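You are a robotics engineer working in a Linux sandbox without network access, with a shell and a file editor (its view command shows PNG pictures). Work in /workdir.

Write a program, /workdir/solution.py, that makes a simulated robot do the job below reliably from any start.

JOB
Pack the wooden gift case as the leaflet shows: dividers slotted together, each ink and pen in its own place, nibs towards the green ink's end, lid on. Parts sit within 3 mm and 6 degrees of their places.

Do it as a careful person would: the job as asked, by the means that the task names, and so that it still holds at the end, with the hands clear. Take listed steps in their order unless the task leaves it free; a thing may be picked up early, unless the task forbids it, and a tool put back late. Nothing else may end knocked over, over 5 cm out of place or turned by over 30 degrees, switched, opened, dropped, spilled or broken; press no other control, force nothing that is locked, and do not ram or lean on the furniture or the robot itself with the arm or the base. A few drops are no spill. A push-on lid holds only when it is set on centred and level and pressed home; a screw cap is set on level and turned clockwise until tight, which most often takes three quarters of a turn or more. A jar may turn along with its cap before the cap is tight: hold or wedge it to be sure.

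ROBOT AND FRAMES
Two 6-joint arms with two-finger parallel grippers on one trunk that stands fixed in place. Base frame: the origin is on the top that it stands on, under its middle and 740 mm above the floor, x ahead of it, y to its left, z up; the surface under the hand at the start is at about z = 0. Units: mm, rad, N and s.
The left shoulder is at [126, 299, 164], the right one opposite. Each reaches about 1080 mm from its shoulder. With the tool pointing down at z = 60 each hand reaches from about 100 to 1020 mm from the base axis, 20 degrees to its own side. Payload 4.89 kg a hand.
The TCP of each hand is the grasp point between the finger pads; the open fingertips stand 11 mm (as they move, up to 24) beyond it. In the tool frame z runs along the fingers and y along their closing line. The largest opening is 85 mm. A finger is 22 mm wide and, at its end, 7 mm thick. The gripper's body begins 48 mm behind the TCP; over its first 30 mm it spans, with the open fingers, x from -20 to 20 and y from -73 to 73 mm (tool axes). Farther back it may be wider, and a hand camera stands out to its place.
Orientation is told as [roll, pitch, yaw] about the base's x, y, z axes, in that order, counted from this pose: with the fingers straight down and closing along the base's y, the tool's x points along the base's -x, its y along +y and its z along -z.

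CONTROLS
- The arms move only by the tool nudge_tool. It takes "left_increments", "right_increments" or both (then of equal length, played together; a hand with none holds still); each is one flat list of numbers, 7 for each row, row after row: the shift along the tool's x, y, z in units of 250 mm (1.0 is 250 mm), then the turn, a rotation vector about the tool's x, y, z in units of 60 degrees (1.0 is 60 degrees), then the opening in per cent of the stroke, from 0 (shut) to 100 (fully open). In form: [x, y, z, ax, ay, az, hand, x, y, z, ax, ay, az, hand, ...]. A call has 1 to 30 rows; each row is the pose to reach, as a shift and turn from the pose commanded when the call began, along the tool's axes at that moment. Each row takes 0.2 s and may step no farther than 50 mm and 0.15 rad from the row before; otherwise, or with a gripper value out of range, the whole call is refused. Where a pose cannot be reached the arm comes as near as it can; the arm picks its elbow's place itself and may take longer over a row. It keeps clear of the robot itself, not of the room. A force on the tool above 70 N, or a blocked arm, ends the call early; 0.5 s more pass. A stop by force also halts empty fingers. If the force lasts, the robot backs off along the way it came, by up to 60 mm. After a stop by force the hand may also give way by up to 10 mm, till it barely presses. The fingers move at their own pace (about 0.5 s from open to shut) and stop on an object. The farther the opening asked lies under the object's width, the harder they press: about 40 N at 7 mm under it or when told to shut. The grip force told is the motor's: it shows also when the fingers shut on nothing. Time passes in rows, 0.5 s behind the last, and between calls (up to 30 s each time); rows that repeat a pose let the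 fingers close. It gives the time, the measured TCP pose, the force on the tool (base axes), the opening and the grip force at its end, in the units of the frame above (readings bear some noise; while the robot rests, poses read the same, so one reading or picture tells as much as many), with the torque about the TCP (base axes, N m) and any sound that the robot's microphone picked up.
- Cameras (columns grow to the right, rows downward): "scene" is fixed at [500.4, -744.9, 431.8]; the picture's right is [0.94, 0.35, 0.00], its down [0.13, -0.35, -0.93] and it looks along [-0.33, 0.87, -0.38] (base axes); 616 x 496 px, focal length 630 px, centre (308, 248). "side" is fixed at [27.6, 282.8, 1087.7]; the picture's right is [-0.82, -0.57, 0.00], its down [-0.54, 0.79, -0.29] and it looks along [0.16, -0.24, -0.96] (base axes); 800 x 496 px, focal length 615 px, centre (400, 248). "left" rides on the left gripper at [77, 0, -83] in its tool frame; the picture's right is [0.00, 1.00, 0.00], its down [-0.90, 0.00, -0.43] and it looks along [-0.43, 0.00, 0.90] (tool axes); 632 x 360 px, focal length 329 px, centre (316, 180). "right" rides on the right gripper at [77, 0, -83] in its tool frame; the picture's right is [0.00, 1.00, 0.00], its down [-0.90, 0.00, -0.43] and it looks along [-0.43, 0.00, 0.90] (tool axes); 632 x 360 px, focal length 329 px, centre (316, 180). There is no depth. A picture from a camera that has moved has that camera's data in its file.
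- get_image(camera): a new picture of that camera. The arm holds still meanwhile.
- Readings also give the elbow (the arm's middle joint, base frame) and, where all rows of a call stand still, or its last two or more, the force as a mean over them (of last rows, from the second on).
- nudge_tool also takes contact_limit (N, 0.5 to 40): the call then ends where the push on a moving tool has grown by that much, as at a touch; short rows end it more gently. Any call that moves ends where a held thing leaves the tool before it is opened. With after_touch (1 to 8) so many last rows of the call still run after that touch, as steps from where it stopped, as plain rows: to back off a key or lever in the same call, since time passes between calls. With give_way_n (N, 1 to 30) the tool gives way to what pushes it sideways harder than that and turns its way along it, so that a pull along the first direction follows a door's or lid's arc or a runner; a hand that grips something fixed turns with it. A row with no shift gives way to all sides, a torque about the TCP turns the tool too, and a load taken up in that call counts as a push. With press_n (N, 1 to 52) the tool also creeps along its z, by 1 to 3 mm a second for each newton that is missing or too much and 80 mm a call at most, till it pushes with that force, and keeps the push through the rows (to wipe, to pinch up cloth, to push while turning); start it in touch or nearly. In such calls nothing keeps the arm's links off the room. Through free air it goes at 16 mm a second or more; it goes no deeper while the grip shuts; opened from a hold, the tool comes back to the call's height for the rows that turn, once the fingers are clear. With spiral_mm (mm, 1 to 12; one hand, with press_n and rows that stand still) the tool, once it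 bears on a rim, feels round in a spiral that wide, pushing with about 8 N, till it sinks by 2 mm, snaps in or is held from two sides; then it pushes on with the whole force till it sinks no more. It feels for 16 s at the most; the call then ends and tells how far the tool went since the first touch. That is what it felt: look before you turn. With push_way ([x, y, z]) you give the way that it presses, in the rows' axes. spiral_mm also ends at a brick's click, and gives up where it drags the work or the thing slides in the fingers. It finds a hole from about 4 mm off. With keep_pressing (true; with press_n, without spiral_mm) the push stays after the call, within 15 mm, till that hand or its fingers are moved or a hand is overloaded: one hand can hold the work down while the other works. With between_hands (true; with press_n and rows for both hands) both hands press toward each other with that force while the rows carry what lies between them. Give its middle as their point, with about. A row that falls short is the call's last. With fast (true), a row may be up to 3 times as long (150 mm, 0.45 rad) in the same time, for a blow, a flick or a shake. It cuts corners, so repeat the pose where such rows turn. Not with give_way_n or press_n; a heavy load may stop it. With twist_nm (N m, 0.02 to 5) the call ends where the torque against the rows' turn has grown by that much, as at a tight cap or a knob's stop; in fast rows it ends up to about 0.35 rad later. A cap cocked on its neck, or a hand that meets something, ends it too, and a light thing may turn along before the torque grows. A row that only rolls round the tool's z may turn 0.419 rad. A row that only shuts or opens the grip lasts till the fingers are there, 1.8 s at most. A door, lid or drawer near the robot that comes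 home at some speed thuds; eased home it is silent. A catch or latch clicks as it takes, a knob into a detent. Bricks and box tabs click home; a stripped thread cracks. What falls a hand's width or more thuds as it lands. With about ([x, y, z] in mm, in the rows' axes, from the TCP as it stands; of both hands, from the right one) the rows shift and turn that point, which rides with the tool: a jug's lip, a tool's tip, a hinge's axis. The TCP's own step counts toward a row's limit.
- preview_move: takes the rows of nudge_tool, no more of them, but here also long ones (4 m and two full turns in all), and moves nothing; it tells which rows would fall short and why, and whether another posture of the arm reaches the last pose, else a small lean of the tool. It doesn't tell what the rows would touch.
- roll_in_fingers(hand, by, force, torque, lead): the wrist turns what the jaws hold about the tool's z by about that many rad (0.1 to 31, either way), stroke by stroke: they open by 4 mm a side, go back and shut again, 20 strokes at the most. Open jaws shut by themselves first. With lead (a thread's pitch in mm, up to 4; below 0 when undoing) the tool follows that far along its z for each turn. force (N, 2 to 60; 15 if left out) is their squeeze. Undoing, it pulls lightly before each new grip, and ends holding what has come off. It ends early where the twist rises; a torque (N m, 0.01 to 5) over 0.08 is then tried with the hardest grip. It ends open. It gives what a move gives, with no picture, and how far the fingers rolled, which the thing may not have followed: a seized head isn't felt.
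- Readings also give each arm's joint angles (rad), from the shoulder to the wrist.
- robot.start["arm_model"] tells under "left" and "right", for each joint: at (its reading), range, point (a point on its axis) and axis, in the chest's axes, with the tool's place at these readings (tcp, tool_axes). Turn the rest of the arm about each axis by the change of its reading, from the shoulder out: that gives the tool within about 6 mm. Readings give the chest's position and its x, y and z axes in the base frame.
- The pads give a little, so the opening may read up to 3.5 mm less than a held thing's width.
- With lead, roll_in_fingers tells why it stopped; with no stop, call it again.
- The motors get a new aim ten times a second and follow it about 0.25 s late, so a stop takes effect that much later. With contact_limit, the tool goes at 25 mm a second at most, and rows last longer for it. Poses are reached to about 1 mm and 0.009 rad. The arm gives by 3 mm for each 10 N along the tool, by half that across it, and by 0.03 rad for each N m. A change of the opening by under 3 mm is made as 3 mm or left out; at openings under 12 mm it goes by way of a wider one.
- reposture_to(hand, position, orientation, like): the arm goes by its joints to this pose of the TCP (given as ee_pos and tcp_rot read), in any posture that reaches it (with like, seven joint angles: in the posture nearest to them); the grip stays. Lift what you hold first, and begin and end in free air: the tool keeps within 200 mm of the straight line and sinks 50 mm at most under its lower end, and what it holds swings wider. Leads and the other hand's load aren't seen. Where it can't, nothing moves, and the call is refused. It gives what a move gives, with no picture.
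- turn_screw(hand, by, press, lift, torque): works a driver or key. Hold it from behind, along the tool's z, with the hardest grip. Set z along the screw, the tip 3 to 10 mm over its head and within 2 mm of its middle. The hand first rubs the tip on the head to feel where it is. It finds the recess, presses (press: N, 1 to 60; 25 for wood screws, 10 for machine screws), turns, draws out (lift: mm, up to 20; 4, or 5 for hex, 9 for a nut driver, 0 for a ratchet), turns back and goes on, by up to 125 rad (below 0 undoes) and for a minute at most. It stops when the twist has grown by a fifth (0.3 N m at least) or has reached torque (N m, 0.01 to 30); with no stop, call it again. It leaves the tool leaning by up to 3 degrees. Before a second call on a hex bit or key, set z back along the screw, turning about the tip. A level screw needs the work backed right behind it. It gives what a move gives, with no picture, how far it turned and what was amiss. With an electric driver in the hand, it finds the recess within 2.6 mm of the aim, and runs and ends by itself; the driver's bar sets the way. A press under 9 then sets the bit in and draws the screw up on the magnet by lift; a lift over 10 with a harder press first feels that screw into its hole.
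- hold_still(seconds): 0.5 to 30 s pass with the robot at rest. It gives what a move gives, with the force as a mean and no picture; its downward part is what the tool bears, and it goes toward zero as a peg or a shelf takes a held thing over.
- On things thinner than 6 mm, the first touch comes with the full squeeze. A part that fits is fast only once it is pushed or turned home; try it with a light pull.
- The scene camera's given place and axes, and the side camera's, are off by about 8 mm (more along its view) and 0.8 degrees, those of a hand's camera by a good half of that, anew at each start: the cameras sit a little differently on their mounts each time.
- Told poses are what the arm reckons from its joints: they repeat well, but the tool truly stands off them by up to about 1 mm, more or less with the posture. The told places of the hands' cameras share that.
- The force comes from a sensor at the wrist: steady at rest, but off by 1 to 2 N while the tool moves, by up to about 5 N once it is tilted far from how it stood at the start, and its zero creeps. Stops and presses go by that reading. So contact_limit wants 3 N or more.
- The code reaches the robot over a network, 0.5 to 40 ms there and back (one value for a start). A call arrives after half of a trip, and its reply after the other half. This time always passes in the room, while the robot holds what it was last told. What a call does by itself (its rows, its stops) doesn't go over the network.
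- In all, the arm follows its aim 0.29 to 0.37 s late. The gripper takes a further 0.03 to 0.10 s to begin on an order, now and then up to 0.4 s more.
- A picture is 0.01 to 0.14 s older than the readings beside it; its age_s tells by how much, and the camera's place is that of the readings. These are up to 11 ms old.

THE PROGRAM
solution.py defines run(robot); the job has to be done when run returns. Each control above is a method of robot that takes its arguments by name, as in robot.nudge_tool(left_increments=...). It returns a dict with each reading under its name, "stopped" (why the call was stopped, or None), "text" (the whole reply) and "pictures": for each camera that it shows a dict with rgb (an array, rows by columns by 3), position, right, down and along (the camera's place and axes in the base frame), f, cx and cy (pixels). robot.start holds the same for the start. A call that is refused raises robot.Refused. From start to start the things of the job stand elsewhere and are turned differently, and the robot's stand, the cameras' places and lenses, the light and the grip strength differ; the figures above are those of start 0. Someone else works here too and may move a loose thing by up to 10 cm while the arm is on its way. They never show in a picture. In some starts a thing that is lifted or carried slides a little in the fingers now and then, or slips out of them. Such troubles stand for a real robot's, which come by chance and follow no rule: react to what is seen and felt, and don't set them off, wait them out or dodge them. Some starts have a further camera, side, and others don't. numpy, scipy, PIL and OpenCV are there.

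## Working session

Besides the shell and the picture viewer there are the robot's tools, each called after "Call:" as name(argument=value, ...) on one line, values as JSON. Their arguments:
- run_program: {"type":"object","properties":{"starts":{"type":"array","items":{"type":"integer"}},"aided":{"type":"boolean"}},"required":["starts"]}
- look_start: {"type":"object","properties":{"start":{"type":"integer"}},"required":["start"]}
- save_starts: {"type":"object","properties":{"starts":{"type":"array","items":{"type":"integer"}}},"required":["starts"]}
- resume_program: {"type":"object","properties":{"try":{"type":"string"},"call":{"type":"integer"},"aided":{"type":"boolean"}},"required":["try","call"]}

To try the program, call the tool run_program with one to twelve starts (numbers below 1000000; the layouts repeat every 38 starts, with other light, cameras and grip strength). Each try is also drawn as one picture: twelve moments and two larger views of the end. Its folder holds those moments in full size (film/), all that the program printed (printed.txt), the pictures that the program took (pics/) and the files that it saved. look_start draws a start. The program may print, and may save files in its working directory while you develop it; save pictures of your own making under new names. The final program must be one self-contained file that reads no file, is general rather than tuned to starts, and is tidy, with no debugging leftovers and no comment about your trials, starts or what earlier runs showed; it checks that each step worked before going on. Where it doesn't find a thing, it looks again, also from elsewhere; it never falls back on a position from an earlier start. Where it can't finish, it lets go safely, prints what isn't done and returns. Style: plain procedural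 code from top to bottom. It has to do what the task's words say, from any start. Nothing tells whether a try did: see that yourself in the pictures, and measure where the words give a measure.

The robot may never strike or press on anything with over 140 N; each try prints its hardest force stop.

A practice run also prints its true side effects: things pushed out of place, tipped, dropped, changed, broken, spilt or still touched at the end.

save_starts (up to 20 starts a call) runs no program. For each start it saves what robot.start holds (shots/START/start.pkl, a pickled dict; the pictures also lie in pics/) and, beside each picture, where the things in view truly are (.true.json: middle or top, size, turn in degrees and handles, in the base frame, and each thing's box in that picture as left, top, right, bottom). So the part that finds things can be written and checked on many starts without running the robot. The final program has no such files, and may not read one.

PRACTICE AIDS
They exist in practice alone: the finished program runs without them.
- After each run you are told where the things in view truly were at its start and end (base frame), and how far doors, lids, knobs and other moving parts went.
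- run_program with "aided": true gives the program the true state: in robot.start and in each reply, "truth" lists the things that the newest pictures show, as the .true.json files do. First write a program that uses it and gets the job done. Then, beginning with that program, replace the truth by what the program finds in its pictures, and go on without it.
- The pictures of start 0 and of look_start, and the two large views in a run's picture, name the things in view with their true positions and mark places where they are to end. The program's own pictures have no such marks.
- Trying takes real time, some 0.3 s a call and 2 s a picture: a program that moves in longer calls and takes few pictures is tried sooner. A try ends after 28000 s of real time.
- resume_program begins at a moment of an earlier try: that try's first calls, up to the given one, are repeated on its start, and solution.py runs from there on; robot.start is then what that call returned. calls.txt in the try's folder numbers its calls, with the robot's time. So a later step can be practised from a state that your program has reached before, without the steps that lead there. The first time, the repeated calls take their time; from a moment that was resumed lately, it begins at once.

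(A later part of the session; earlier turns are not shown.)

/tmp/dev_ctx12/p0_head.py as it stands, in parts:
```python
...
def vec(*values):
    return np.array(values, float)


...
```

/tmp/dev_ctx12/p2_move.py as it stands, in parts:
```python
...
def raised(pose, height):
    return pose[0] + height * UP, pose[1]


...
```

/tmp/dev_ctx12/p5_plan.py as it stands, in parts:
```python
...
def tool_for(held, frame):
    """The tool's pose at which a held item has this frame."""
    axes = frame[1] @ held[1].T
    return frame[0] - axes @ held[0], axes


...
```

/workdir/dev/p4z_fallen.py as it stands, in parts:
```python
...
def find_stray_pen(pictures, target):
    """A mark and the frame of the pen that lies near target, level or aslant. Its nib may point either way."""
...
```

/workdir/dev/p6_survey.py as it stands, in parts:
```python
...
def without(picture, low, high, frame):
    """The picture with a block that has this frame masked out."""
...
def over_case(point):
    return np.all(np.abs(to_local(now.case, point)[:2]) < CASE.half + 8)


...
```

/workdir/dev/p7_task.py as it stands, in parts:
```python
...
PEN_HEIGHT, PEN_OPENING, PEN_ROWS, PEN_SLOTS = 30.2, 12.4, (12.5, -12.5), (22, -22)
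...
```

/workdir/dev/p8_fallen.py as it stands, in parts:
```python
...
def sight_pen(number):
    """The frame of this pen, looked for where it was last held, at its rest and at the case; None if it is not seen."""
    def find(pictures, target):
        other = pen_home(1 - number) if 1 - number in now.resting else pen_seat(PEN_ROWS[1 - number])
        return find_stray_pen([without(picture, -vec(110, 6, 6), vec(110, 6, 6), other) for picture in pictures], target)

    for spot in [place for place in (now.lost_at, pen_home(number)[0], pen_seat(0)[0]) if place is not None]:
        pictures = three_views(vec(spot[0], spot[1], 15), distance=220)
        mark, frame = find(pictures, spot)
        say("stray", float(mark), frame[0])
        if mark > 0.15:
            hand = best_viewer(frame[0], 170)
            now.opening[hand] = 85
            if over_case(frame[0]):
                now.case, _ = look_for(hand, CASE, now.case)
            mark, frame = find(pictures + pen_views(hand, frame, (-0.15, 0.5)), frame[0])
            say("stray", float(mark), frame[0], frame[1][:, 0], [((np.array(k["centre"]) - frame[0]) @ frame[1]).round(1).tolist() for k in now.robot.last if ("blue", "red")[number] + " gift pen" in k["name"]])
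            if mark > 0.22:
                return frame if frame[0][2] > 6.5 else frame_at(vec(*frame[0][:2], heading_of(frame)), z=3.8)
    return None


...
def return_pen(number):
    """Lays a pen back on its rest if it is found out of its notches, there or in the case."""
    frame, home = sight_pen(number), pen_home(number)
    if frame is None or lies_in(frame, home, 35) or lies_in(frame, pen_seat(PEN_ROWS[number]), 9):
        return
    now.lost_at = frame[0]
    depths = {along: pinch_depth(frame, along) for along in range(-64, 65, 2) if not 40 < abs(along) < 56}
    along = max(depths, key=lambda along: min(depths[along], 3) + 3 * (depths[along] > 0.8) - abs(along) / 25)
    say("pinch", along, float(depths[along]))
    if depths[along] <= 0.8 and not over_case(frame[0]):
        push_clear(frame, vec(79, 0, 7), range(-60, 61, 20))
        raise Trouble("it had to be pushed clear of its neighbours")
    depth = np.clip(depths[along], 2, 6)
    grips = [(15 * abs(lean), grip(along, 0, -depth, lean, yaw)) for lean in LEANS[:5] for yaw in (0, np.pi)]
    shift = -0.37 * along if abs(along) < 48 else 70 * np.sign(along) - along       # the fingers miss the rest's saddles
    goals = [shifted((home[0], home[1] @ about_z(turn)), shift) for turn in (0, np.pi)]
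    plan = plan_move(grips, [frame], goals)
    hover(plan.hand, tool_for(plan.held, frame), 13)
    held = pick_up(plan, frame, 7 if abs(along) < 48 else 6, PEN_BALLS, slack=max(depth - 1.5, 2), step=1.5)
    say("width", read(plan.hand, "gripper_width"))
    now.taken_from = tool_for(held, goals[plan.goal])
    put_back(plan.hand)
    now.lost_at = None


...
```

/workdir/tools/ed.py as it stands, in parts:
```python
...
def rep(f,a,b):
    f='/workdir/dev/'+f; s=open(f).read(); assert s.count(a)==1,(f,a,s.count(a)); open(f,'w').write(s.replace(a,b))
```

```bash
cd /workdir && awk 'length>120 {print FILENAME": "FNR": "$0}' solution.py; cat dev/p7_task.py
```

```text
solution.py: 1964:         return find_stray_pen([without(picture, -vec(110, 6, 6), vec(110, 6, 6), other) for picture in pictures], target)
solution.py: 2009:     shift = -0.37 * along if abs(along) < 48 else 70 * np.sign(along) - along       # the fingers miss the rest's saddles


# ---------------------------------------------------------------- handling

SHELF = 34.5            # the top of the dividers in the case
CASE_FLOOR, KNOB_TOP = 5.5, 52.0
PEN_HEIGHT, PEN_OPENING, PEN_ROWS, PEN_SLOTS = 30.2, 12.4, (12.5, -12.5), (22, -22)
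MARK_ON_REST, MARK_IN_CASE = 0.06, 0.032        # the least match that counts as a pen
SPINS = np.radians(np.arange(0, 360, 20))
BOTTLE_BALLS = balls(vec(0, 0, -35), vec(0, 0, -20), 19, 2)
PEN_BALLS = balls(vec(-75, 0, 0), vec(75, 0, 0), 6, 12)
LID_BALLS = np.vstack([balls(vec(-80, -68, -35) * [side, side, 1], vec(80 * way, -68 * way, -35), 18, 7)
                       for side in (-1, 1) for way in (-1, 1)])
LEANS = (0, 0.15, -0.15, 0.3, -0.3, 0.45, -0.45, 0.6, -0.6)


def shifted(frame, along=0.0, across=0.0, up=0.0):
    return frame[0] + frame[1] @ vec(along, across, up), frame[1]


def hover(hand, pose, opening):
    rise(hand)
    now.opening[hand] = opening
    travel(hand, *raised(pose, HOVER))


def pick_up(plan, frame, width, shape, slack=2.0, step=4):
    """Grips the item that has this frame and lifts it. Gives its frame as the hand sees it."""
    hand, pose = plan.hand, tool_for(plan.held, frame)
    go(hand, *raised(pose, 20))
    if feel_way(hand, [pose], step, 6) > slack:
        raise Trouble("the fingers met something on their way down")
    if abs(set_jaws(hand, 0) - width) > 3.5:
        set_jaws(hand, width + 16)
        raise Trouble("the fingers did not get hold of it")
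    held = held_as(hand, frame)[0] * [1, 0, 1], plan.held[1]
    now.load[hand], now.taken_from = moved_balls(shape, held), now.aim[hand]
    glide(hand, line(pose, raised(pose, 12), 4) + line(raised(pose, 12), raised(pose, HOVER), 22))
    return held


def let_go(hand, opening):
    now.load[hand] = None
    set_jaws(hand, opening)
    pose = now.aim[hand]
    glide(hand, line(pose, raised(pose, 24), 8) + line(raised(pose, 24), raised(pose, HOVER)))


def press_on(frames, grips):
    """Presses a thing down with the shut fingertips. Tells whether it then sits at the height of its frame."""
    plan = plan_move(grips, frames, frames)
    pose = tool_for(plan.held, frames[plan.source])
    hover(plan.hand, pose, 0)
    go(plan.hand, *raised(pose, 26))
    short = feel_way(plan.hand, [raised(pose, -12)], 1.2, 20) - 12
    say("press", short, read(plan.hand, "force"))
    let_go(plan.hand, 0)
    return -4 < short <= 2.3


def check_case(hand, hide):
    """Measures the case anew from where the hand is, or from higher up if too little of it shows from there."""
    fit = refit_box([hide(take_picture(hand))], CASE, now.case)
    say("case", to_local(now.case, np.append(fit.place[:2], 0))[:2], 1000 * (fit.place[2] - now.case[2]), fit.share, fit.cover)
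    if fit.share > 0.7 and fit.cover > 0.2:
        now.case = fit.place
    else:
        now.case, _ = look_for(hand, CASE, now.case, hide)


def bring_over(hand, held, seat, low, high, height=HOVER):
    """Carries the load, a block from low to high, over its seat and measures the case from there."""
    travel(hand, *raised(tool_for(held, seat()), height))
    check_case(hand, lambda picture: without(picture, low, high, frame_of(hand, held)))
    pose = raised(tool_for(held, seat()), height)
    if np.linalg.norm(pose[0] - now.aim[hand][0]) > 6:
        travel(hand, *pose)
    return tool_for(held, seat())


def level_on_liner(hand, held, seat, across):
    """Sets a divider down on one side of the liner. That levels it and tells how deep it hangs in the fingers."""
    middle = (seat[0] - np.append(now.case[:2], 0)) @ seat[1][:, 1]
    height, idle = LINER_TOP + DIVIDER_HEIGHT - SHELF, idle_balls(hand)
    poses = [tool_for(held, shifted(seat, 0, side * across - middle, height)) for side in (-1, 1)]
    pose = max(poses, key=lambda pose: min(clearance(hand, *pose, idle), 10) - np.linalg.norm(pose[0] - seat[0]) / 50)
    travel(hand, *raised(pose, 30))
    for _ in range(3):      # a divider that has turned in the fingers touches early, with one end
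        short = feel_way(hand, [raised(pose, -6)], 2.5, 8) - 6
        if short < 1:
            break
    held = held_as(hand, raised(frame_of(hand, held), -short))[0], held[1]
    go(hand, *raised(now.aim[hand], 20), step=7)
    say("touch", short)
    if short < -4:
        raise Trouble("the divider did not touch the liner")
    return held


def slide_in(hand, held, seat, half):
    """Lowers a divider into its grooves, dips its near end and draws that to the wall, so that the far end clears.

    Tells how far above its seat the near end has stopped.
    """
    corner = vec(-half, 0, -DIVIDER_HEIGHT)

    def pose(inward, height, tilt):
        axes = seat[1] @ turned([0, -tilt, 0])
        return tool_for(held, (seat[0] + seat[1] @ (corner + [inward, 0, height]) - axes @ corner, axes))

    go(hand, *pose(1.2, 34, 0))
    if feel_way(hand, [pose(1.2, 26.5, 0), pose(1.4, 20, 0.036)], 1.3, 10) < 2:
        feel_way(hand, [pose(-2.4, 20, 0.036)], 0.8, 4)
        wall = (tool_pose(hand)[0] - pose(0, 20, 0.036)[0]) @ seat[1][:, 0] - 0.3
        say("wall", wall)
        if feel_way(hand, [pose(wall, 15, 0.036), pose(wall, 10, 0), pose(wall, 2, 0)], 1.3, 8) < 2:
            say("friction", read(hand, "force")[2])
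            feel_way(hand, [pose(wall, -2.5, 0)], 1.3, 12)
    return shifted(frame_of(hand, held), -half)[0][2] - seat[0][2]


def lifts_case(hand, held, low, high):
    """Lifts a divider that has stuck and looks whether the case has come along, as it does if that is wedged askew."""
    go(hand, *raised(now.aim[hand], 40), step=6)
    picture = without(take_picture(hand), low, high, frame_of(hand, held))
    standing = refit_box([picture], CASE, now.case).share
    picture.position = picture.position - 40 * UP
    say("hangs", standing, refit_box([picture], CASE, now.case).share)
    return standing < min(0.5, refit_box([picture], CASE, now.case).share)


def press_wedged_divider(hand, stuck, seat, half):
    """Sets the case down again, lets go of the divider and presses its ends home."""
    feel_way(hand, [raised(stuck, -4)], 2, 6)
    let_go(hand, 16)
    grips = [(10 * abs(lean), grip(0, 0, 0, lean, yaw)) for lean in LEANS[:5] for yaw in (0, np.pi)]
    for _ in range(3):
        if all([press_on([shifted(seat, end * (half - 22))], grips) for end in (1, -1)]):
            return
    raise Trouble("it is wedged in its grooves")


def racked_divider(kind, slot):
    """The frame of the divider that stands in this slot of the rack."""
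    hand = best_viewer(frame_at(now.rack, 0, slot)[0], 285)
    now.opening[hand] = 85
    now.rack, picture = look_for(hand, RACK, now.rack, spot=(0, slot), slant=0.08, nearest=285)
    shift = divider_shift(picture, kind, frame_at(now.rack, 0, slot, RACKED_TOP))
    say("end", shift)
    if shift is None:
        raise Trouble("it does not stand in its slot of the rack")
    return frame_at(now.rack, shift, slot, RACKED_TOP)


def take_standing_divider(kind, frame, grips, seats):
    """Takes a divider by its top. Gives the plan for seating it, and its frame in the hand."""
    sources = [frame, (frame[0], frame[1] @ about_z(np.pi))]
    plan = plan_move(grips, sources, seats)
    say(kind, plan.hand, plan.heading, plan.cost, tool_angles(plan.held[1].T)[1])
    hover(plan.hand, tool_for(plan.held, sources[plan.source]), 26)
    return plan, pick_up(plan, sources[plan.source], 4, divider_balls(kind))


def set_divider(kind, number, x, y, yaw, again):
    half, slot = DIVIDERS[kind].half, now.slots[kind][number]
    now.racked.discard(slot)
    grips = [(10 * abs(lean), grip(72 - half, -9, -19, lean)) for lean in LEANS]
    seats = [frame_at(now.case, x, y, SHELF, yaw + turn) for turn in (0, np.pi)]
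    taken = take_fallen_divider(kind, slot, grips, seats) if again else None
    plan, held = taken or take_standing_divider(kind, racked_divider(kind, slot), grips, seats)
    hand = plan.hand

    def seat():
        return frame_at(now.case, x, y, SHELF, yaw + np.pi * plan.goal)

    block = vec(-half - 5, -4, -DIVIDER_HEIGHT), vec(half + 5, 4, 2)
    bring_over(hand, held, seat, *block)
    offsets = [(along, across) for across in (0, -0.8, 0.8) for along in (0, -2, 2)]
    while offsets:
        offset = offsets.pop(0)
        held = level_on_liner(hand, held, seat(), DIVIDERS[kind].liner)
        bring_over(hand, held, seat, *block, height=48)
        short = slide_in(hand, held, shifted(seat(), *offset), half)
        say("short", short, offset)
        if short < 2:
            return let_go(hand, 16)
        stuck = now.aim[hand]
        if lifts_case(hand, held, *block):
            return press_wedged_divider(hand, stuck, seat(), half)
        go(hand, *raised(stuck, 60))
        kept = 0 if short > 25 else 1       # a stop at the grooves' mouth calls for a shift across, a lower one along
        offsets.sort(key=lambda other: other[kept] != offset[kept])
    raise Trouble("it does not go down into its grooves")


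def divider_balls(kind):
    return balls(vec(10 - DIVIDERS[kind].half, 0, -15), vec(DIVIDERS[kind].half - 10, 0, -15), 12, 9)


def pen_views(hand, frame, slants=(0.05, 0.3)):
    """Two pictures of a pen that has about this frame, with its length across them."""
    across = np.arctan2(frame[1][1, 1], frame[1][0, 1])
    yaws = across + vec(0, np.pi, 0.4, -0.4, np.pi + 0.4, np.pi - 0.4)
    pictures = []
    for distance, slant in zip((185, 205), slants):
        facing = tool_angles(now.aim[hand][1])[0]
        pictures.append(look_at(hand, frame[0], distance, slant,
                                sorted(yaws, key=lambda yaw: np.cos(yaw - facing) < 0)))
    if not any(pictures):
        raise Trouble("the pen cannot be looked at")
    return [picture for picture in pictures if picture is not None]


def pen_seat(y):
    return frame_at(now.case, -0.5, y, PEN_HEIGHT)


def pen_home(number):
    return frame_at(now.rest, 0, PEN_SLOTS[number], 23)


def straighten_pen(hand, held, found, seat):
    """Pinches a pen in the case with the very fingertips, which clear the dividers, and slides it to its place."""
    feel_way(hand, [tool_for(held, found)], 1.5, 4)
    set_jaws(hand, 0)
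    position, axes = tool_for(held, seat)
    go(hand, vec(position[0], position[1], now.aim[hand][0][2]), axes, step=1.5)
    let_go(hand, PEN_OPENING)


def check_pens(places):
    """Measures the pens in the case and moves those that have rolled or slid to the middle of their notches."""
    for _ in range(4):
        hand = best_viewer(pen_seat(0)[0], 170)
        now.opening[hand] = 85
        pictures = pen_views(hand, pen_seat(0))
        fit = refit_box(pictures, CASE, now.case)
        if fit.share < 0.65:
            now.case, _ = look_for(hand, CASE, now.case)
            continue
        now.case = fit.place
        found = {y: find_pen(pictures, np.append(pen_seat(y)[0][:2], now.case[2]), PEN_HEIGHT, vec(10, 5),
                             np.radians(np.arange(-4, 4.1, 0.5))) for y in places}
        say("pens", [(round(float(mark), 3), to_local(now.case, np.append(place[:2], 0))[:2].round(1).tolist()) for mark, place in found.values()], [to_local(now.case, np.array(k["centre"])).round(1).tolist() for k in now.robot.last if "gift pen" in k["name"]])
        if min(mark for mark, _ in found.values()) < MARK_IN_CASE:
            raise Trouble("a pen is not seen in its notches")
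        off = [y for y, (_, place) in found.items() if np.hypot(*(place - pen_seat(y)[0])[:2]) > 1.5]
        if not off:
            return
        for y in off:
            frame = np.append(found[y][1][:2], PEN_HEIGHT), pen_seat(y)[1]
            along = -22 - to_local(now.case, frame[0])[0] / 2
            grips = [(10 * abs(lean), grip(along, 0, -2, lean, yaw)) for lean in LEANS[:3] for yaw in (0, np.pi)]
            plan = plan_move(grips, [frame], [pen_seat(y)])
            hover(plan.hand, tool_for(plan.held, frame), PEN_OPENING)
            go(plan.hand, *raised(tool_for(plan.held, frame), 14))
            straighten_pen(plan.hand, plan.held, frame, pen_seat(y))
    raise Trouble("a pen does not stay in the middle of its notches")


def carry_pen(source, y):
    grips = [(10 * abs(lean) + cost, grip(along, 0, -13, lean, yaw)) for lean in LEANS[:3] for yaw in (0, np.pi)
             for cost, along in ((0, -17), (3, 15.5)) if abs(to_local(now.rest, shifted(source, along)[0])[0]) < 25]
    inward = y - 1.8 * np.sign(y)       # there the fingers can open beside the long divider
    plan = plan_move(grips, [source], [pen_seat(y)])
    hand = plan.hand
    hover(hand, tool_for(plan.held, source), 24)
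    held = pick_up(plan, source, 7, PEN_BALLS)
    pose = bring_over(hand, held, lambda: pen_seat(inward), vec(-84, -8, -15), vec(84, 8, 7))
    go(hand, *raised(pose, 22))
    short = feel_way(hand, [raised(pose, -2.5)], 1.2, 3.5) - 2.5
    say("short", short, read(hand, "gripper_width"))
    if short > 15:
        raise Trouble("it does not go down into its notches")
    now.load[hand] = None
    set_jaws(hand, PEN_OPENING)
    held = held[0] - 11 * held[1][:, 2], held[1]
    go(hand, *raised(tool_for(held, pen_seat(inward)), 1.5), step=4)
    straighten_pen(hand, held, pen_seat(inward), pen_seat(y))


def set_pen(number, again):
    """The pens are of clear glass and look alike, so they are told by their order on the rest."""
    now.resting.discard(number)
    if again:
        measure_rest(best_viewer(np.append(now.rest[:2], 23), 170, ["left"]))
        return_pen(number)
    hand, middle = best_viewer(np.append(now.rest[:2], 23), 170, ["left"]), pen_home(number)
    now.opening[hand] = 85
    pictures = pen_views(hand, middle)
    turns = np.radians(np.arange(-12, 12.1, 0.5))
    marks = [find_pen(pictures, vec(*middle[0][:2], now.rest[2] + way), 23, vec(45, 16), turns) for way in (0, np.pi)]
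    mark, place = max(marks, key=lambda found: found[0])
    say("pen", marks[0][0], marks[1][0], place)
    if mark > MARK_ON_REST:
        carry_pen(frame_at(place, z=23), PEN_ROWS[number])
    check_pens(PEN_ROWS[:number + 1])


def recheck_pens(again):
    """A bottle that fell may have knocked a pen out of its notches."""
    for number, y in enumerate(PEN_ROWS):
        if again and not succeeds("checking a pen", check_pens, [y]):
            set_pen(number, again)
    check_pens(PEN_ROWS)


def bottle_seats(x, y):
    return [frame_at(now.case, x, y, CASE_FLOOR + CAP_TOP, spin) for spin in SPINS]


def cap_grips():
    return [(10 * abs(lean), grip(0, -6, -14, lean)) for lean in LEANS]


def cap_offset(picture, x, y):
    """How far the cap in this compartment stands from its place; endless if none is seen there."""
    seat = to_base(now.case, vec(x, y, CASE_FLOOR + CAP_TOP))
    cap = fit_cap(picture, seat, 5)
    say("cap", None if cap is None else to_local(now.case, cap.middle)[:2] - [x, y], true_offset(x, y))
    return vec(np.inf, 0, 0) if cap is None else cap.middle - seat


def centre_bottle(x, y):
    """Looks at a compartment from above and slides its bottle to the middle. Tells whether one then stands there."""
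    for allowed in (1.6, 2.0, 2.6):
        now.case, picture = look_for(best_viewer(frame_at(now.case, x, y)[0], 240), CASE, now.case, spot=(x, y))
        offset = cap_offset(picture, x, y)
        if not allowed < np.linalg.norm(offset) < 4.5:
            return np.linalg.norm(offset) <= allowed
        seats = bottle_seats(x, y)
        plan = plan_move(cap_grips(), seats, seats)
        hand, pose = plan.hand, tool_for(plan.held, seats[plan.source])
        found = pose[0] + offset, pose[1]
        hover(hand, found, 34)
        go(hand, *raised(found, 20))
        if feel_way(hand, [found], 4, 6) < 2:
            set_jaws(hand, 0)
            go(hand, *raised(pose, 0.5), step=1)
        let_go(hand, 34)
    return False


def find_ink(ink):
    """Looks for a bottle round where it was last seen or held, and then all over the table."""
    for spot in [place * [1, 1, 0] for place in (now.lost_at, now.inks.get(ink)) if place is not None]:
        picture = look_at(best_viewer(spot, 300), spot, 300)
        if picture is not None and (ink in note_inks([picture]) or stand_up_ink(ink, [picture])):
            return
    for shift in ((0, 0), (70, 60)):
        for hand in HANDS[::-1]:
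            pictures = look_round(hand, shift)
            if ink in note_inks(pictures) or stand_up_ink(ink, pictures):
                return
    raise Trouble("it was not found")


def lower_bottle(hand, held, seat):
    """Lowers a bottle to its seat. Where it meets the rim, it is lifted again and tried a little to one side."""
    for across, along in product((0, -2, 2), (0, -2.7, 2.7, -5.4, 5.4)):     # the jaws centre it only across
        pose = tool_for(held, shifted(seat, along, across))
        go(hand, *raised(pose, 44))
        short = feel_way(hand, [raised(pose, -2.5)], 2.0, 6) - 2.5
        say("short", short, along, across, [((np.array(k["centre"]) - seat[0]) @ seat[1]).round(1).tolist() + [k["tilt"]] for k in now.robot.last if " ink" in k["name"] and np.hypot(*(np.array(k["centre"]) - seat[0])[:2]) < 20])
        if short < 15:
            return
    raise Trouble("it does not go down into its place")


def set_ink(ink, x, y, again):
    if again and centre_bottle(x, y):
        now.inks.pop(ink, None)
        return
    if again and now.lost_at is not None:
        take_off_case(ink)
    if again or ink not in now.inks:
        find_ink(ink)
    others = np.array([NOTHING[0, :3]] + [place for name, place in now.inks.items() if name != ink])
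    sources = [(now.inks[ink], about_z(spin)) for spin in SPINS]
    spaces = [cdist([shifted(frame, 0, side)[0] for side in (-29, 29)], others).min() for frame in sources]
    sources = [frame for frame, space in zip(sources, spaces) if space >= min(24, max(spaces))]
    plan = plan_move(cap_grips(), sources, bottle_seats(x, y))
    hand, source = plan.hand, sources[plan.source]
    say(ink, hand, plan.heading, plan.cost, tool_angles(plan.held[1].T)[1])
    hover(hand, tool_for(plan.held, source), 44)
    for height in (HOVER, 22):
        go(hand, *raised(tool_for(plan.held, source), height))
        if ink not in note_inks([take_picture(hand)]) or np.linalg.norm(now.inks[ink] - source[0]) > 12:
            raise Trouble("it is not where it was seen before")
        source = now.inks[ink], source[1]
    held = pick_up(plan, source, 21.5, BOTTLE_BALLS)

    def seat():
        return bottle_seats(x, y)[plan.goal]

    bring_over(hand, held, seat, vec(-22, -22, -64), vec(22, 22, 0))
    lower_bottle(hand, held, seat())
    let_go(hand, 34)
    if np.linalg.norm(cap_offset(take_picture(hand), x, y)) > 1.5 and not centre_bottle(x, y):
        now.lost_at = seat()[0]
        raise Trouble("it is not seen in its place")
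    del now.inks[ink]


def knob_frames(place, height):
    return [frame_at(place, z=height + KNOB_TOP, yaw=turn) for turn in (0, np.pi)]


def knob_grips(middle, lowest):
    return [(10 * abs(lean) + abs(wrap(yaw, np.pi / 2)), grip(0, middle, lowest, lean, yaw))
            for lean in LEANS[:5] for yaw in np.radians([0, 45, 90, 135])]


def work_in(hand):
    """Presses lightly on the lid while it circles and twists a little, so that it drops over the liner."""
    position, axes = now.aim[hand]
    poses = [(position + min(3, 0.5 * (k + 1), 0.7 * (21 - k)) * vec(np.cos(0.9 * k), np.sin(0.9 * k), 0),
              about_z(0.03 * np.sin(0.6 * k)) @ axes) for k in range(22)]
    play(hand, poses, press_n=8)
    now.aim[hand] = tool_pose(hand)


def carry_lid():
    plan = plan_move(knob_grips(-7, -16), knob_frames(now.lid, 0), knob_frames(now.case, CASE.top))
    hand = plan.hand

    def source():
        return knob_frames(now.lid, 0)[plan.source]

    def seat():
        return knob_frames(now.case, CASE.top)[plan.goal]

    now.opening[hand] = 44
    now.case, _ = look_for(hand, CASE, now.case, yaw=tool_angles(tool_for(plan.held, seat())[1])[0])
    now.lid, picture = look_for(hand, LID, now.lid, yaw=tool_angles(tool_for(plan.held, source())[1])[0])
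    now.knob = Record(hand=hand, colour=colour_at(picture, source()[0] + 6 * CIRCLE))
    say("lid", hand, plan.heading, plan.cost, tool_angles(plan.held[1].T))
    hover(hand, tool_for(plan.held, source()), 44)
    fit = refit_box([take_picture(hand)], LID, now.lid)
    say("lid", fit.place - now.lid, fit.share, fit.cover)
    if fit.share < 0.6 or np.hypot(*(fit.place - now.lid)[:2]) > 2:
        raise Trouble("it is not where it was seen before")
    pose = tool_for(pick_up(plan, source(), 22, LID_BALLS), seat())
    travel(hand, *raised(pose, HOVER - 25))
    go(hand, *raised(pose, 24))
    short = feel_way(hand, [raised(pose, -4)], 1.2, 12) - 4
    say("short", short)
    if not -2.5 < short < 15:
        raise Trouble("it does not come down on the case")
    if short > 1:
        work_in(hand)
    now.lost_at = seat()[0]     # should it prove to sit badly, it is fetched from there
    let_go(hand, 40)


def set_lid(again):
    """Carries the lid to the case and presses it home with the shut fingertips, which also tells how high it sits."""
    if again and now.lost_at is not None:
        fetch_lid()
        check_pens(PEN_ROWS)
    carry_lid()
    if not press_on(knob_frames(now.case, CASE.top), knob_grips(0, 0)):
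        raise Trouble("it does not sit level on the case")
```

```bash
cd /workdir && cat dev/p9_run.py dev/p0_head.py; cat tools/ed.py; cat dev/x_o.py
```

```text
# ---------------------------------------------------------------- the job

TRIES = 10
STEPS = [("finding the things", survey)]
STEPS += [(f"long divider {k + 1}", set_divider, "long", k, 0, y, 0) for k, y in enumerate((32, -32))]
STEPS += [(f"notched divider {k + 1}", set_divider, "notched", k, x, 0, np.pi / 2) for k, x in enumerate((0, 44, -44))]
STEPS += [("blue pen", set_pen, 0), ("red pen", set_pen, 1)]
STEPS += [(f"{ink} ink", set_ink, ink, (-66, -22, 22, 66)[k % 4], 54 if k < 4 else -54)
          for k, ink in enumerate(INK_HUES)]
STEPS += [("checking the pens", recheck_pens), ("lid", set_lid)]


def set_down(hand, height):
    """Lowers the load until it bears, at the most to this height of the tool, and lets go of it."""
    position, axes = now.aim[hand]
    feel_way(hand, [(vec(position[0], position[1], height), axes)], 2, 10)
    let_go(hand, read(hand, "gripper_width") + 14)


def put_back(hand):
    rise(hand, 140)
    travel(hand, *raised(now.taken_from, HOVER))
    go(hand, *raised(now.taken_from, 30))
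    set_down(hand, now.taken_from[0][2] - 6)


def free_hands(last_resort):
    """Puts what a hand still holds back where it came from; as a last resort, down where it is."""
    for hand in HANDS:
        if now.load[hand] is not None:
            succeeds("putting it back", put_back, hand)
        if now.load[hand] is not None and last_resort:
            succeeds("setting it down", set_down, hand, TIP_REACH + 5)
    return all(load is None for load in now.load.values())


def succeeds(name, action, *values):
    """Tries an action. Whatever stops it, a failed check or a refused call, is printed and ends that action only."""
    try:
        action(*values)
        return True
    except Exception as trouble:
        print(f"{name}: {trouble}")
        say("TROUBLE", name, trouble)
        return False


def carry_out(name, step, *values):
    now.lost_at = None
    for attempt in range(TRIES):
        now.robot.tag = step.__name__; say("STEP", name) if attempt else None
        if free_hands(attempt > 1) and succeeds(name, step, *values, attempt > 0):
            return True
    return False


def run(robot):
    begin(robot)
    left_to_do = list(STEPS)
    while left_to_do and carry_out(*left_to_do[0]):
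        left_to_do.pop(0)
    free_hands(True)
    for hand in HANDS:
        succeeds(f"parking the {hand} arm", park, hand)
    print("Not done: " + ", ".join(step[0] for step in left_to_do) if left_to_do else "The case is packed and closed.")
"""Packs the ink gift case: dividers, pens, inks and lid, in the leaflet's order."""
import re
from itertools import product
from types import SimpleNamespace as Record

import cv2
import numpy as np
from scipy.ndimage import median_filter
from scipy.spatial.distance import cdist
from scipy.spatial.transform import Rotation

UP = np.array([0.0, 0.0, 1.0])
CIRCLE = np.array([[np.cos(a), np.sin(a), 0] for a in np.arange(24) * np.pi / 12])
HANDS = ("left", "right")
now = Record()      # the robot, its last readings and what has been found so far


class Trouble(Exception):
    """A step did not work out."""


class Slipped(Trouble):
    """What the hand held has fallen."""


def vec(*values):
    return np.array(values, float)


def wrap(angle, period=2 * np.pi):
    return (angle + period / 2) % period - period / 2


def turned(rotvec):
    return Rotation.from_rotvec(rotvec).as_matrix()


def turn_between(first, second):
    return Rotation.from_matrix(first.T @ second).as_rotvec()


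def about_z(angle):
    c, s = np.cos(angle), np.sin(angle)
    return np.array([[c, -s, 0], [s, c, 0], [0, 0, 1]])


def unit(v):
    return v / np.linalg.norm(v, axis=-1, keepdims=True)

def sub(f,a,b,new):
    f='/workdir/dev/'+f; s=open(f).read(); i=s.index(a); j=s.index(b,i) if b else len(s); open(f,'w').write(s[:i]+new+s[j:])
def rep(f,a,b):
    f='/workdir/dev/'+f; s=open(f).read(); assert s.count(a)==1,(f,a,s.count(a)); open(f,'w').write(s.replace(a,b))
rng=None; ARM=[]; _bring=bring_over
def spot(kind):
    r=rng.uniform
    if kind=='gap':
        y=(to_local(now.rest,frame_at(now.rack)[0])[1]-100+49.6)/2
        return frame_at(now.rest,r(-50,30),y,22)
    if kind=='rack':
        s=np.sign(to_local(now.rack,frame_at(now.case)[0])[0])
        return frame_at(now.rack,s*(110+r(5,8)),r(-50,50),24,np.pi/2)
    if kind=='case':
        a=rng.choice([-1,1]); return frame_at(now.case,r(-45,45),a*(83+r(6,9)),44)
    if kind=='row': return frame_at(now.case,r(-4,4),-12.5,46)
    if kind=='wall': return frame_at(now.case,rng.choice([-1,1])*r(12,25),PEN_ROWS[1 if 1 not in now.resting else 0]+r(-3,3),48)
def bring_over(hand,held,seat,low,high,height=HOVER):
    if ARM and low[0]==-84:
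        kind=ARM.pop(0); f=spot(kind)
        poses=[tool_for(held,(f[0],f[1]@about_z(t))) for t in (0,np.pi)]
        pose=max(poses,key=lambda p:min(clearance(hand,*raised(p,u),idle_balls(hand)) for u in (0,60)))
        if succeeds('lay',travel,hand,*raised(pose,60)):
            feel_way(hand,[pose],8,5); now.load[hand]=None; set_jaws(hand,20); now.lost_at=now.aim[hand][0]; say('DROP',kind,now.lost_at); rise(hand)
            raise Slipped('DROPPED on purpose')
    return _bring(hand,held,seat,low,high,height)
def run(robot):
    global rng
    robot=Spy(robot); begin(robot); rng=np.random.default_rng(1+int(abs(robot.start["left_ee_pos"][0]*10)))
    for st in STEPS[:6]:
        if not carry_out(*st): return
    for st,kinds in zip(STEPS[6:8],(['row','wall'],['wall',rng.choice(['rack','case'])])):
        ARM[:]=kinds; say('=====',st[0])
        ok=carry_out(*st); say('RESULT',st[0],ok)
        if not ok: break
    for hand in HANDS: succeeds('park',park,hand)
```

```bash
cd /workdir && cp -r dev /tmp/dev_ctx13 && python3 - <<'E'
import sys; sys.path.insert(0,'tools')
from ed import *
rep('p8_fallen.py','''        return find_stray_pen([without(picture, -vec(110, 6, 6), vec(110, 6, 6), other) for picture in pictures], target)
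''','''        size = vec(110, 6, 6)
        return find_stray_pen([without(picture, -size, size, other) for picture in pictures], target)
''')
rep('p8_fallen.py','''np.sign(along) - along       # the fingers miss the rest's saddles''','''np.sign(along) - along       # clear of the rest's saddles''')
rep('p8_fallen.py','''            if mark > 0.22:
                return frame if''','''            if mark > 0.22 and over_case(frame[0]):
                return raised(frame, max(0, PEN_HEIGHT - frame[0][2]))
            if mark > 0.22:
                return frame if''')
rep('p8_fallen.py','''tool_for(plan.held, frame), 13)''','''tool_for(plan.held, frame), PEN_OPENING if over_case(frame[0]) else 13)''')
E
grep -n "def over_case" -A4 dev/*.py | head; grep -n "def raised" -A3 dev/p*.py; cat build.sh; ./build.sh x_o; cat tools/sumr.sh
```

```text
dev/p6_survey.py:131:def over_case(point):
dev/p6_survey.py-132-    return np.all(np.abs(to_local(now.case, point)[:2]) < CASE.half + 8)
dev/p6_survey.py-133-
dev/p6_survey.py-134-
dev/p6_survey.py-135-def note_inks(pictures):
--
dev/solution_v1.py:967:def over_case(plan, goal, hide):
dev/solution_v1.py-968-    """Measures the case with the load in the hand, facing as it will when it sets the load down."""
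dev/solution_v1.py-969-    yaw = tool_angles(tool_for(plan.held, goal)[1])[0]
dev/solution_v1.py-970-    now.case, picture = look_for(plan.hand, CASE, now.case, hide, yaw)
dev/p2_move.py:107:def raised(pose, height):
dev/p2_move.py-108-    return pose[0] + height * UP, pose[1]
dev/p2_move.py-109-
dev/p2_move.py-110-
#!/bin/sh
cat dev/p[0-9]*.py dev/x_dbg.py dev/${1:-x_t3}.py > solution.py && python3 -m py_compile solution.py
#!/bin/sh
# usage: sumr.sh RUN [pattern]
for d in $(ls -d runs/$1_start* | sort -V); do echo "== $d"; grep -hE "${2:-TROUBLE|DROP|SLID|REACH|^  #}" $d/log.txt 2>/dev/null | cut -c1-${3:-170}; done
```

```bash
cd /workdir && python3 - <<'E'
import sys; sys.path.insert(0,'tools')
from ed import *
rep('p8_fallen.py','''            if mark > 0.22 and over_case(frame[0]):
                return raised(frame, max(0, PEN_HEIGHT - frame[0][2]))
''','''            if mark > 0.22 and over_case(frame[0]) and 20 < frame[0][2] < PEN_HEIGHT:
                return raised(frame, PEN_HEIGHT - frame[0][2])      # the notches hold it this high
''')
E
./build.sh x_o
```

```text
(no output)
```

Call:
run_program(starts=[173,178,183], aided=true)

```text
start 173: the program ran to its end; ended at 1331 s after 797 calls; force stops 1, the hardest at 70 N; side effects: gift pen red is still touched; picture: runs/076_start173/film.png
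truly, at the start (base frame, mm): wooden gift case middle [283.0, 152.0, 18.0], turned 85.0 degrees; long divider middle [365.0, 400.0, 19.0], turned -90.0 degrees; long divider middle [405.0, 400.0, 19.0], turned -90.0 degrees; notched divider middle [245.0, 400.0, 19.0], turned -90.0 degrees; notched divider middle [285.0, 400.0, 19.0], turned -90.0 degrees; notched divider middle [325.0, 400.0, 19.0], turned -90.0 degrees; small red ink bottle middle [392.0, -311.0, 26.0], turned -3.0 degrees; small orange ink bottle middle [98.0, -90.0, 26.0], turned -151.0 degrees; small yellow ink bottle middle [462.0, 146.0, 26.0], turned -155.0 degrees; small green ink bottle middle [183.0, 9.0, 26.0], turned -173.0 degrees; small teal ink bottle middle [441.0, 54.0, 26.0], turned 56.0 degrees; small blue ink bottle middle [215.0, -178.0, 26.0], turned 22.0 degrees; small purple ink bottle middle [246.0, -284.0, 26.0], turned 45.0 degrees; small pink ink bottle middle [210.0, -103.0, 26.0], turned -65.0 degrees; blue gift pen middle [468.0, 440.0, 23.0], turned -90.0 degrees; red gift pen middle [512.0, 412.0, 24.0], turned -95.0 degrees
truly, at the end (base frame, mm): wooden gift case middle [278.0, 157.0, 18.0], turned 84.0 degrees; long divider middle [310.0, 153.0, 20.0], turned 84.0 degrees; long divider middle [246.0, 160.0, 20.0], turned 84.0 degrees; notched divider middle [273.0, 113.0, 20.0], turned 174.0 degrees; notched divider middle [283.0, 201.0, 20.0], turned 174.0 degrees; notched divider middle [278.0, 157.0, 20.0], turned 174.0 degrees; small red ink bottle middle [392.0, -311.0, 26.0], turned -3.0 degrees; small orange ink bottle middle [98.0, -90.0, 26.0], turned -151.0 degrees; small yellow ink bottle middle [462.0, 146.0, 26.0], turned -155.0 degrees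; small green ink bottle middle [183.0, 9.0, 26.0], turned -173.0 degrees; small teal ink bottle middle [441.0, 54.0, 26.0], turned 56.0 degrees; small blue ink bottle middle [215.0, -178.0, 26.0], turned 22.0 degrees; small purple ink bottle middle [246.0, -284.0, 26.0], turned 45.0 degrees; small pink ink bottle middle [210.0, -103.0, 26.0], turned -65.0 degrees; blue gift pen middle [266.0, 157.0, 30.0], turned 83.0 degrees; red gift pen middle [230.0, -490.0, 286.0], turned -158.0 degrees
long divider 2: it slipped out of the fingers
long divider 2: it had to be pushed clear of its neighbours
blue pen: DROPPED on purpose
blue pen: the fingers met something on their way down
blue pen: DROPPED on purpose
red pen: DROPPED on purpose
red pen: DROPPED on purpose
red pen: it had to be pushed clear of its neighbours
red pen: it had to be pushed clear of its neighbours
red pen: the fingers did not get hold of it
red pen: the fingers did not get hold of it
red pen: the fingers did not get hold of it
red pen: the fingers did not get hold of it
red pen: no free way for the right arm
putting it back: no free way for the right arm
red pen: no free way for the right arm

start 178: the program ran to its end; ended at 869 s after 576 calls; force stops 0; side effects: none; picture: runs/076_start178/film.png
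truly, at the start (base frame, mm): wooden gift case middle [231.0, 125.0, 18.0], turned -172.0 degrees; long divider middle [365.0, 350.0, 19.0], turned -90.0 degrees; long divider middle [405.0, 350.0, 19.0], turned -90.0 degrees; notched divider middle [245.0, 350.0, 19.0], turned -90.0 degrees; notched divider middle [285.0, 350.0, 19.0], turned -90.0 degrees; notched divider middle [325.0, 350.0, 19.0], turned -90.0 degrees; small red ink bottle middle [267.0, -90.0, 26.0], turned 33.0 degrees; small orange ink bottle middle [391.0, 4.0, 26.0], turned -78.0 degrees; small yellow ink bottle middle [419.0, 139.0, 26.0], turned 137.0 degrees; small green ink bottle middle [300.0, -229.0, 26.0], turned -82.0 degrees; small teal ink bottle middle [92.0, -248.0, 26.0], turned -7.0 degrees; small blue ink bottle middle [156.0, -174.0, 26.0], turned 99.0 degrees; small purple ink bottle middle [198.0, -258.0, 26.0], turned 143.0 degrees; small pink ink bottle middle [192.0, -99.0, 26.0], turned -170.0 degrees; blue gift pen middle [468.0, 403.0, 23.0], turned -21.0 degrees; red gift pen middle [512.0, 390.0, 23.0], turned -90.0 degrees
truly, at the end (base frame, mm): wooden gift case middle [227.0, 135.0, 18.0], turned -171.0 degrees; long divider middle [232.0, 104.0, 20.0], turned -171.0 degrees; long divider middle [221.0, 167.0, 20.0], turned -171.0 degrees; notched divider middle [183.0, 129.0, 20.0], turned -81.0 degrees; notched divider middle [270.0, 143.0, 20.0], turned 99.0 degrees; notched divider middle [227.0, 136.0, 20.0], turned 99.0 degrees; small red ink bottle middle [267.0, -90.0, 26.0], turned 33.0 degrees; small orange ink bottle middle [391.0, 4.0, 26.0], turned -78.0 degrees; small yellow ink bottle middle [419.0, 139.0, 26.0], turned 137.0 degrees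; small green ink bottle middle [300.0, -229.0, 26.0], turned -82.0 degrees; small teal ink bottle middle [92.0, -248.0, 26.0], turned -7.0 degrees; small blue ink bottle middle [156.0, -174.0, 26.0], turned 99.0 degrees; small purple ink bottle middle [198.0, -258.0, 26.0], turned 143.0 degrees; small pink ink bottle middle [192.0, -99.0, 26.0], turned -170.0 degrees; blue gift pen middle [224.0, 148.0, 30.0], turned 99.0 degrees; red gift pen middle [228.0, 124.0, 30.0], turned 99.0 degrees
blue pen: DROPPED on purpose
blue pen: DROPPED on purpose
red pen: DROPPED on purpose
red pen: DROPPED on purpose
red pen: it had to be pushed clear of its neighbours

start 183: the program ran to its end; ended at 1050 s after 657 calls; force stops 0; side effects: none; picture: runs/076_start183/film.png
truly, at the start (base frame, mm): wooden gift case middle [305.0, 12.0, 18.0], turned -12.0 degrees; long divider middle [365.0, 250.0, 19.0], turned -90.0 degrees; long divider middle [405.0, 250.0, 19.0], turned -90.0 degrees; notched divider middle [245.0, 250.0, 19.0], turned -90.0 degrees; notched divider middle [285.0, 250.0, 19.0], turned -90.0 degrees; notched divider middle [325.0, 250.0, 19.0], turned -90.0 degrees; small red ink bottle middle [360.0, -128.0, 26.0], turned 78.0 degrees; small orange ink bottle middle [260.0, -210.0, 26.0], turned -33.0 degrees; small yellow ink bottle middle [432.0, -446.0, 26.0], turned 133.0 degrees; small green ink bottle middle [297.0, -303.0, 26.0], turned -77.0 degrees; small teal ink bottle middle [429.0, -147.0, 26.0], turned 142.0 degrees; small blue ink bottle middle [287.0, -136.0, 26.0], turned -166.0 degrees; small purple ink bottle middle [209.0, -364.0, 26.0], turned 48.0 degrees; small pink ink bottle middle [160.0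, -243.0, 26.0], turned 36.0 degrees; blue gift pen middle [468.0, 290.0, 23.0], turned -90.0 degrees; red gift pen middle [512.0, 290.0, 23.0], turned -90.0 degrees
truly, at the end (base frame, mm): wooden gift case middle [300.0, 19.0, 18.0], turned -12.0 degrees; long divider middle [307.0, 51.0, 20.0], turned -12.0 degrees; long divider middle [294.0, -12.0, 20.0], turned -12.0 degrees; notched divider middle [344.0, 10.0, 20.0], turned -102.0 degrees; notched divider middle [257.0, 28.0, 20.0], turned -102.0 degrees; notched divider middle [300.0, 19.0, 20.0], turned -102.0 degrees; small red ink bottle middle [360.0, -128.0, 26.0], turned 78.0 degrees; small orange ink bottle middle [260.0, -210.0, 26.0], turned -33.0 degrees; small yellow ink bottle middle [432.0, -446.0, 26.0], turned 133.0 degrees; small green ink bottle middle [297.0, -303.0, 26.0], turned -77.0 degrees; small teal ink bottle middle [429.0, -147.0, 26.0], turned 142.0 degrees; small blue ink bottle middle [287.0, -136.0, 26.0], turned -166.0 degrees; small purple ink bottle middle [209.0, -364.0, 26.0], turned 48.0 degrees; small pink ink bottle middle [160.0, -243.0, 26.0], turned 36.0 degrees; blue gift pen middle [298.0, 7.0, 30.0], turned 167.0 degrees; red gift pen middle [362.0, 132.0, 4.0], turned 180.0 degrees
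blue pen: DROPPED on purpose
blue pen: DROPPED on purpose
red pen: DROPPED on purpose
red pen: DROPPED on purpose
red pen: it had to be pushed clear of its neighbours
red pen: it had to be pushed clear of its neighbours
red pen: it had to be pushed clear of its neighbours
red pen: it had to be pushed clear of its neighbours
red pen: it had to be pushed clear of its neighbours
red pen: it had to be pushed clear of its neighbours
red pen: it had to be pushed clear of its neighbours
red pen: it had to be pushed clear of its neighbours
```

```bash
cd /workdir && ls runs/076_start173 && sh tools/sumr.sh 076 "TROUBLE|DROP|stray|pinch|push|behind|width|STOP|force|=====|RESULT" 200 | sed -n 1,110p
```

```text
calls.txt
film
film.png
log.txt
meta.pk
pics
printed.txt
solution.py
== runs/076_start173
[132 165s] TROUBLE long divider 2 it slipped out of the fingers
[143 178s] push -36 True
[147 204s] behind -1.3 [-0.2  0.1  0.4]
[151 212s] TROUBLE long divider 2 it had to be pushed clear of its neighbours
[300 463s] ===== blue pen
[322 503s] DROP row [291.2  139.52  57.13]
[323 504s] TROUBLE blue pen DROPPED on purpose
[337 526s] stray 0.43 [290.65 151.63  29.44]
[347 536s] stray 0.43 [291.08 154.6   29.83] [0.09 0.99 0.05] [[-0.6, 0.0, 0.2]]
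[347 536s] pinch -18 3.0
[351 548s] TROUBLE blue pen the fingers met something on their way down
[366 572s] stray 0.42 [291.4  155.05  31.06]
[376 580s] stray 0.42 [290.22 149.98  29.78] [0.09 1.   0.  ] [[4.1, -0.4, 0.2]]
[376 580s] pinch -14 3.0
[382 597s] width 5.7
[406 636s] DROP wall [266.86 163.97  59.37]
[407 637s] TROUBLE blue pen DROPPED on purpose
[421 659s] stray 0.46 [268.43 177.97  30.72]
[431 668s] stray 0.46 [268.59 178.05  30.94] [0.1  0.99 0.07] [[-2.0, 0.4, 2.2]]
[431 668s] pinch 0 3.0
[437 684s] width 6.3
[477 747s] RESULT blue pen True
[477 747s] ===== red pen
[499 790s] DROP wall [292.   154.79  58.5 ]
[500 791s] TROUBLE red pen DROPPED on purpose
[514 813s] stray 0.45 [292.86 169.54  32.6 ]
[524 822s] stray 0.46 [292.26 169.77  31.43] [0.11 0.99 0.07] [[-0.6, -0.8, 0.6]]
[524 822s] pinch 6 3.0
[530 839s] width 6.3
[554 879s] DROP rack [281.49 284.09  34.93]
[555 880s] TROUBLE red pen DROPPED on purpose
[568 896s] stray 0.41 [295.67 284.37   6.2 ]
[571 899s] stray 0.36 [296.2  284.12   5.7 ] [ 1.   -0.01  0.03] [[-1.2, -0.1, -1.7]]
[571 899s] pinch 0 -8.2
[571 899s] push -32 True
[576 912s] behind 6.0 [ 0.  -0.5  1.1]
[578 915s] TROUBLE red pen it had to be pushed clear of its neighbours
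[592 931s] stray 0.41 [295.98 284.86   5.2 ]
[595 935s] stray 0.36 [299.03 284.64   6.77] [ 1.   -0.    0.04] [[-4.1, -0.6, -2.6]]
[595 935s] pinch 64 -3.19
[595 935s] push -36 False
[600 948s] behind -5.55 [ 0.1 -2.5  2.7]
[604 956s] TROUBLE red pen it had to be pushed clear of its neighbours
[618 973s] stray 0.41 [256.19 283.59   4.77]
[621 976s] stray 0.4 [244.66 283.05   3.28] [1.   0.03 0.06] [[8.4, -0.3, 0.3]]
[621 976s] pinch -56 3.8
[632 1005s] TROUBLE red pen the fingers did not get hold of it
[650 1036s] stray 0.39 [257.35 286.35   5.24]
[653 1040s] stray 0.37 [250.3  286.55   5.06] [ 1.   -0.03  0.04] [[3.7, -1.4, -1.2]]
[653 1040s] pinch -60 3.8
  #662 r p[187.2 288.5  27.3] F[-0.1  0.4  1.7] M[-0.17  0.07 -0.01] w0.0 g27.1 stopped in row 1 (right hand): the force on the tool passed its limit at 70 N (the reading 
[663 1064s] TROUBLE red pen the fingers did not get hold of it
[681 1095s] stray 0.4 [243.84 285.91   2.64]
[684 1099s] stray 0.38 [250.64 285.47   3.15] [-1.    0.04  0.01] [[-3.4, 1.3, 0.9]]
[684 1099s] pinch 60 3.8
[694 1123s] TROUBLE red pen the fingers did not get hold of it
[712 1154s] stray 0.4 [256.71 286.37   5.7 ]
[715 1158s] stray 0.39 [250.3  286.38   4.2 ] [-1.    0.04 -0.03] [[-4.8, 1.2, -0.4]]
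[715 1158s] pinch 60 3.8
[725 1182s] TROUBLE red pen the fingers did not get hold of it
[743 1213s] stray 0.4 [253.25 280.87   2.21]
[746 1217s] stray 0.39 [256.27 280.62   2.67] [-0.99  0.14  0.02] [[1.2, 0.8, 1.3]]
[746 1217s] pinch 62 3.8
[756 1243s] width 3.1
[757 1244s] TROUBLE red pen no free way for the right arm
[757 1244s] TROUBLE putting it back no free way for the right arm
[780 1292s] stray 0.39 [248.32 281.94   2.7 ]
[783 1296s] stray 0.39 [254.93 280.98   1.7 ] [-0.99  0.14  0.02] [[-0.2, 1.0, 2.3]]
[783 1296s] pinch 62 3.8
[793 1322s] width 2.7
[794 1323s] TROUBLE red pen no free way for the right arm
[794 1323s] RESULT red pen False
== runs/076_start178
[249 342s] ===== blue pen
[268 376s] DROP row [244.02 122.58  56.73]
[269 377s] TROUBLE blue pen DROPPED on purpose
[282 394s] stray 0.48 [221.23 114.81  27.7 ]
[292 403s] stray 0.46 [228.15 115.7   27.43] [ 0.99  0.15 -0.01] [[0.7, -0.8, 2.6]]
[292 403s] pinch -18 3.0
[298 420s] width 5.7
[322 460s] DROP wall [233.09 146.1   58.75]
[323 461s] TROUBLE blue pen DROPPED on purpose
[336 478s] stray 0.48 [242.52 147.81  33.78]
[346 488s] stray 0.48 [243.23 147.53  33.72] [0.98 0.17 0.07] [[2.8, 0.0, -0.9]]
[346 488s] pinch 2 3.0
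[352 505s] width 6.3
[391 564s] RESULT blue pen True
[391 564s] ===== red pen
[409 596s] DROP wall [189.52 112.86  58.77]
[410 598s] TROUBLE red pen DROPPED on purpose
[423 615s] stray 0.51 [206.02 116.69  34.42]
[433 624s] stray 0.49 [193.78 114.18  34.33] [ 0.99  0.15 -0.06] [[13.3, -1.2, -0.6]]
[433 624s] pinch 12 3.0
[439 641s] width 6.3
[463 681s] DROP case [266.16  45.66  55.38]
[464 683s] TROUBLE red pen DROPPED on purpose
[477 700s] stray 0.49 [281.77  40.4    3.18]
[480 704s] stray 0.46 [281.76  39.89   5.18] [0.99 0.14 0.  ] [[0.1, -0.9, -1.2]]
[480 704s] pinch 0 -25.2
[480 704s] push 16 True
[485 718s] behind -0.8 [0.5 1.  0.9]
[489 725s] TROUBLE red pen it had to be pushed clear of its neighbours
[507 760s] stray 0.45 [298.19  42.54   2.2 ]
[510 764s] stray 0.44 [297.98  42.77   2.7 ] [0.99 0.14 0.02] [[-0.2, -1.8, 1.3]]
[510 764s] pinch 56 3.8
[517 781s] width 8.1
[574 865s] RESULT red pen True
== runs/076_start183
[227 313s] ===== blue pen
```

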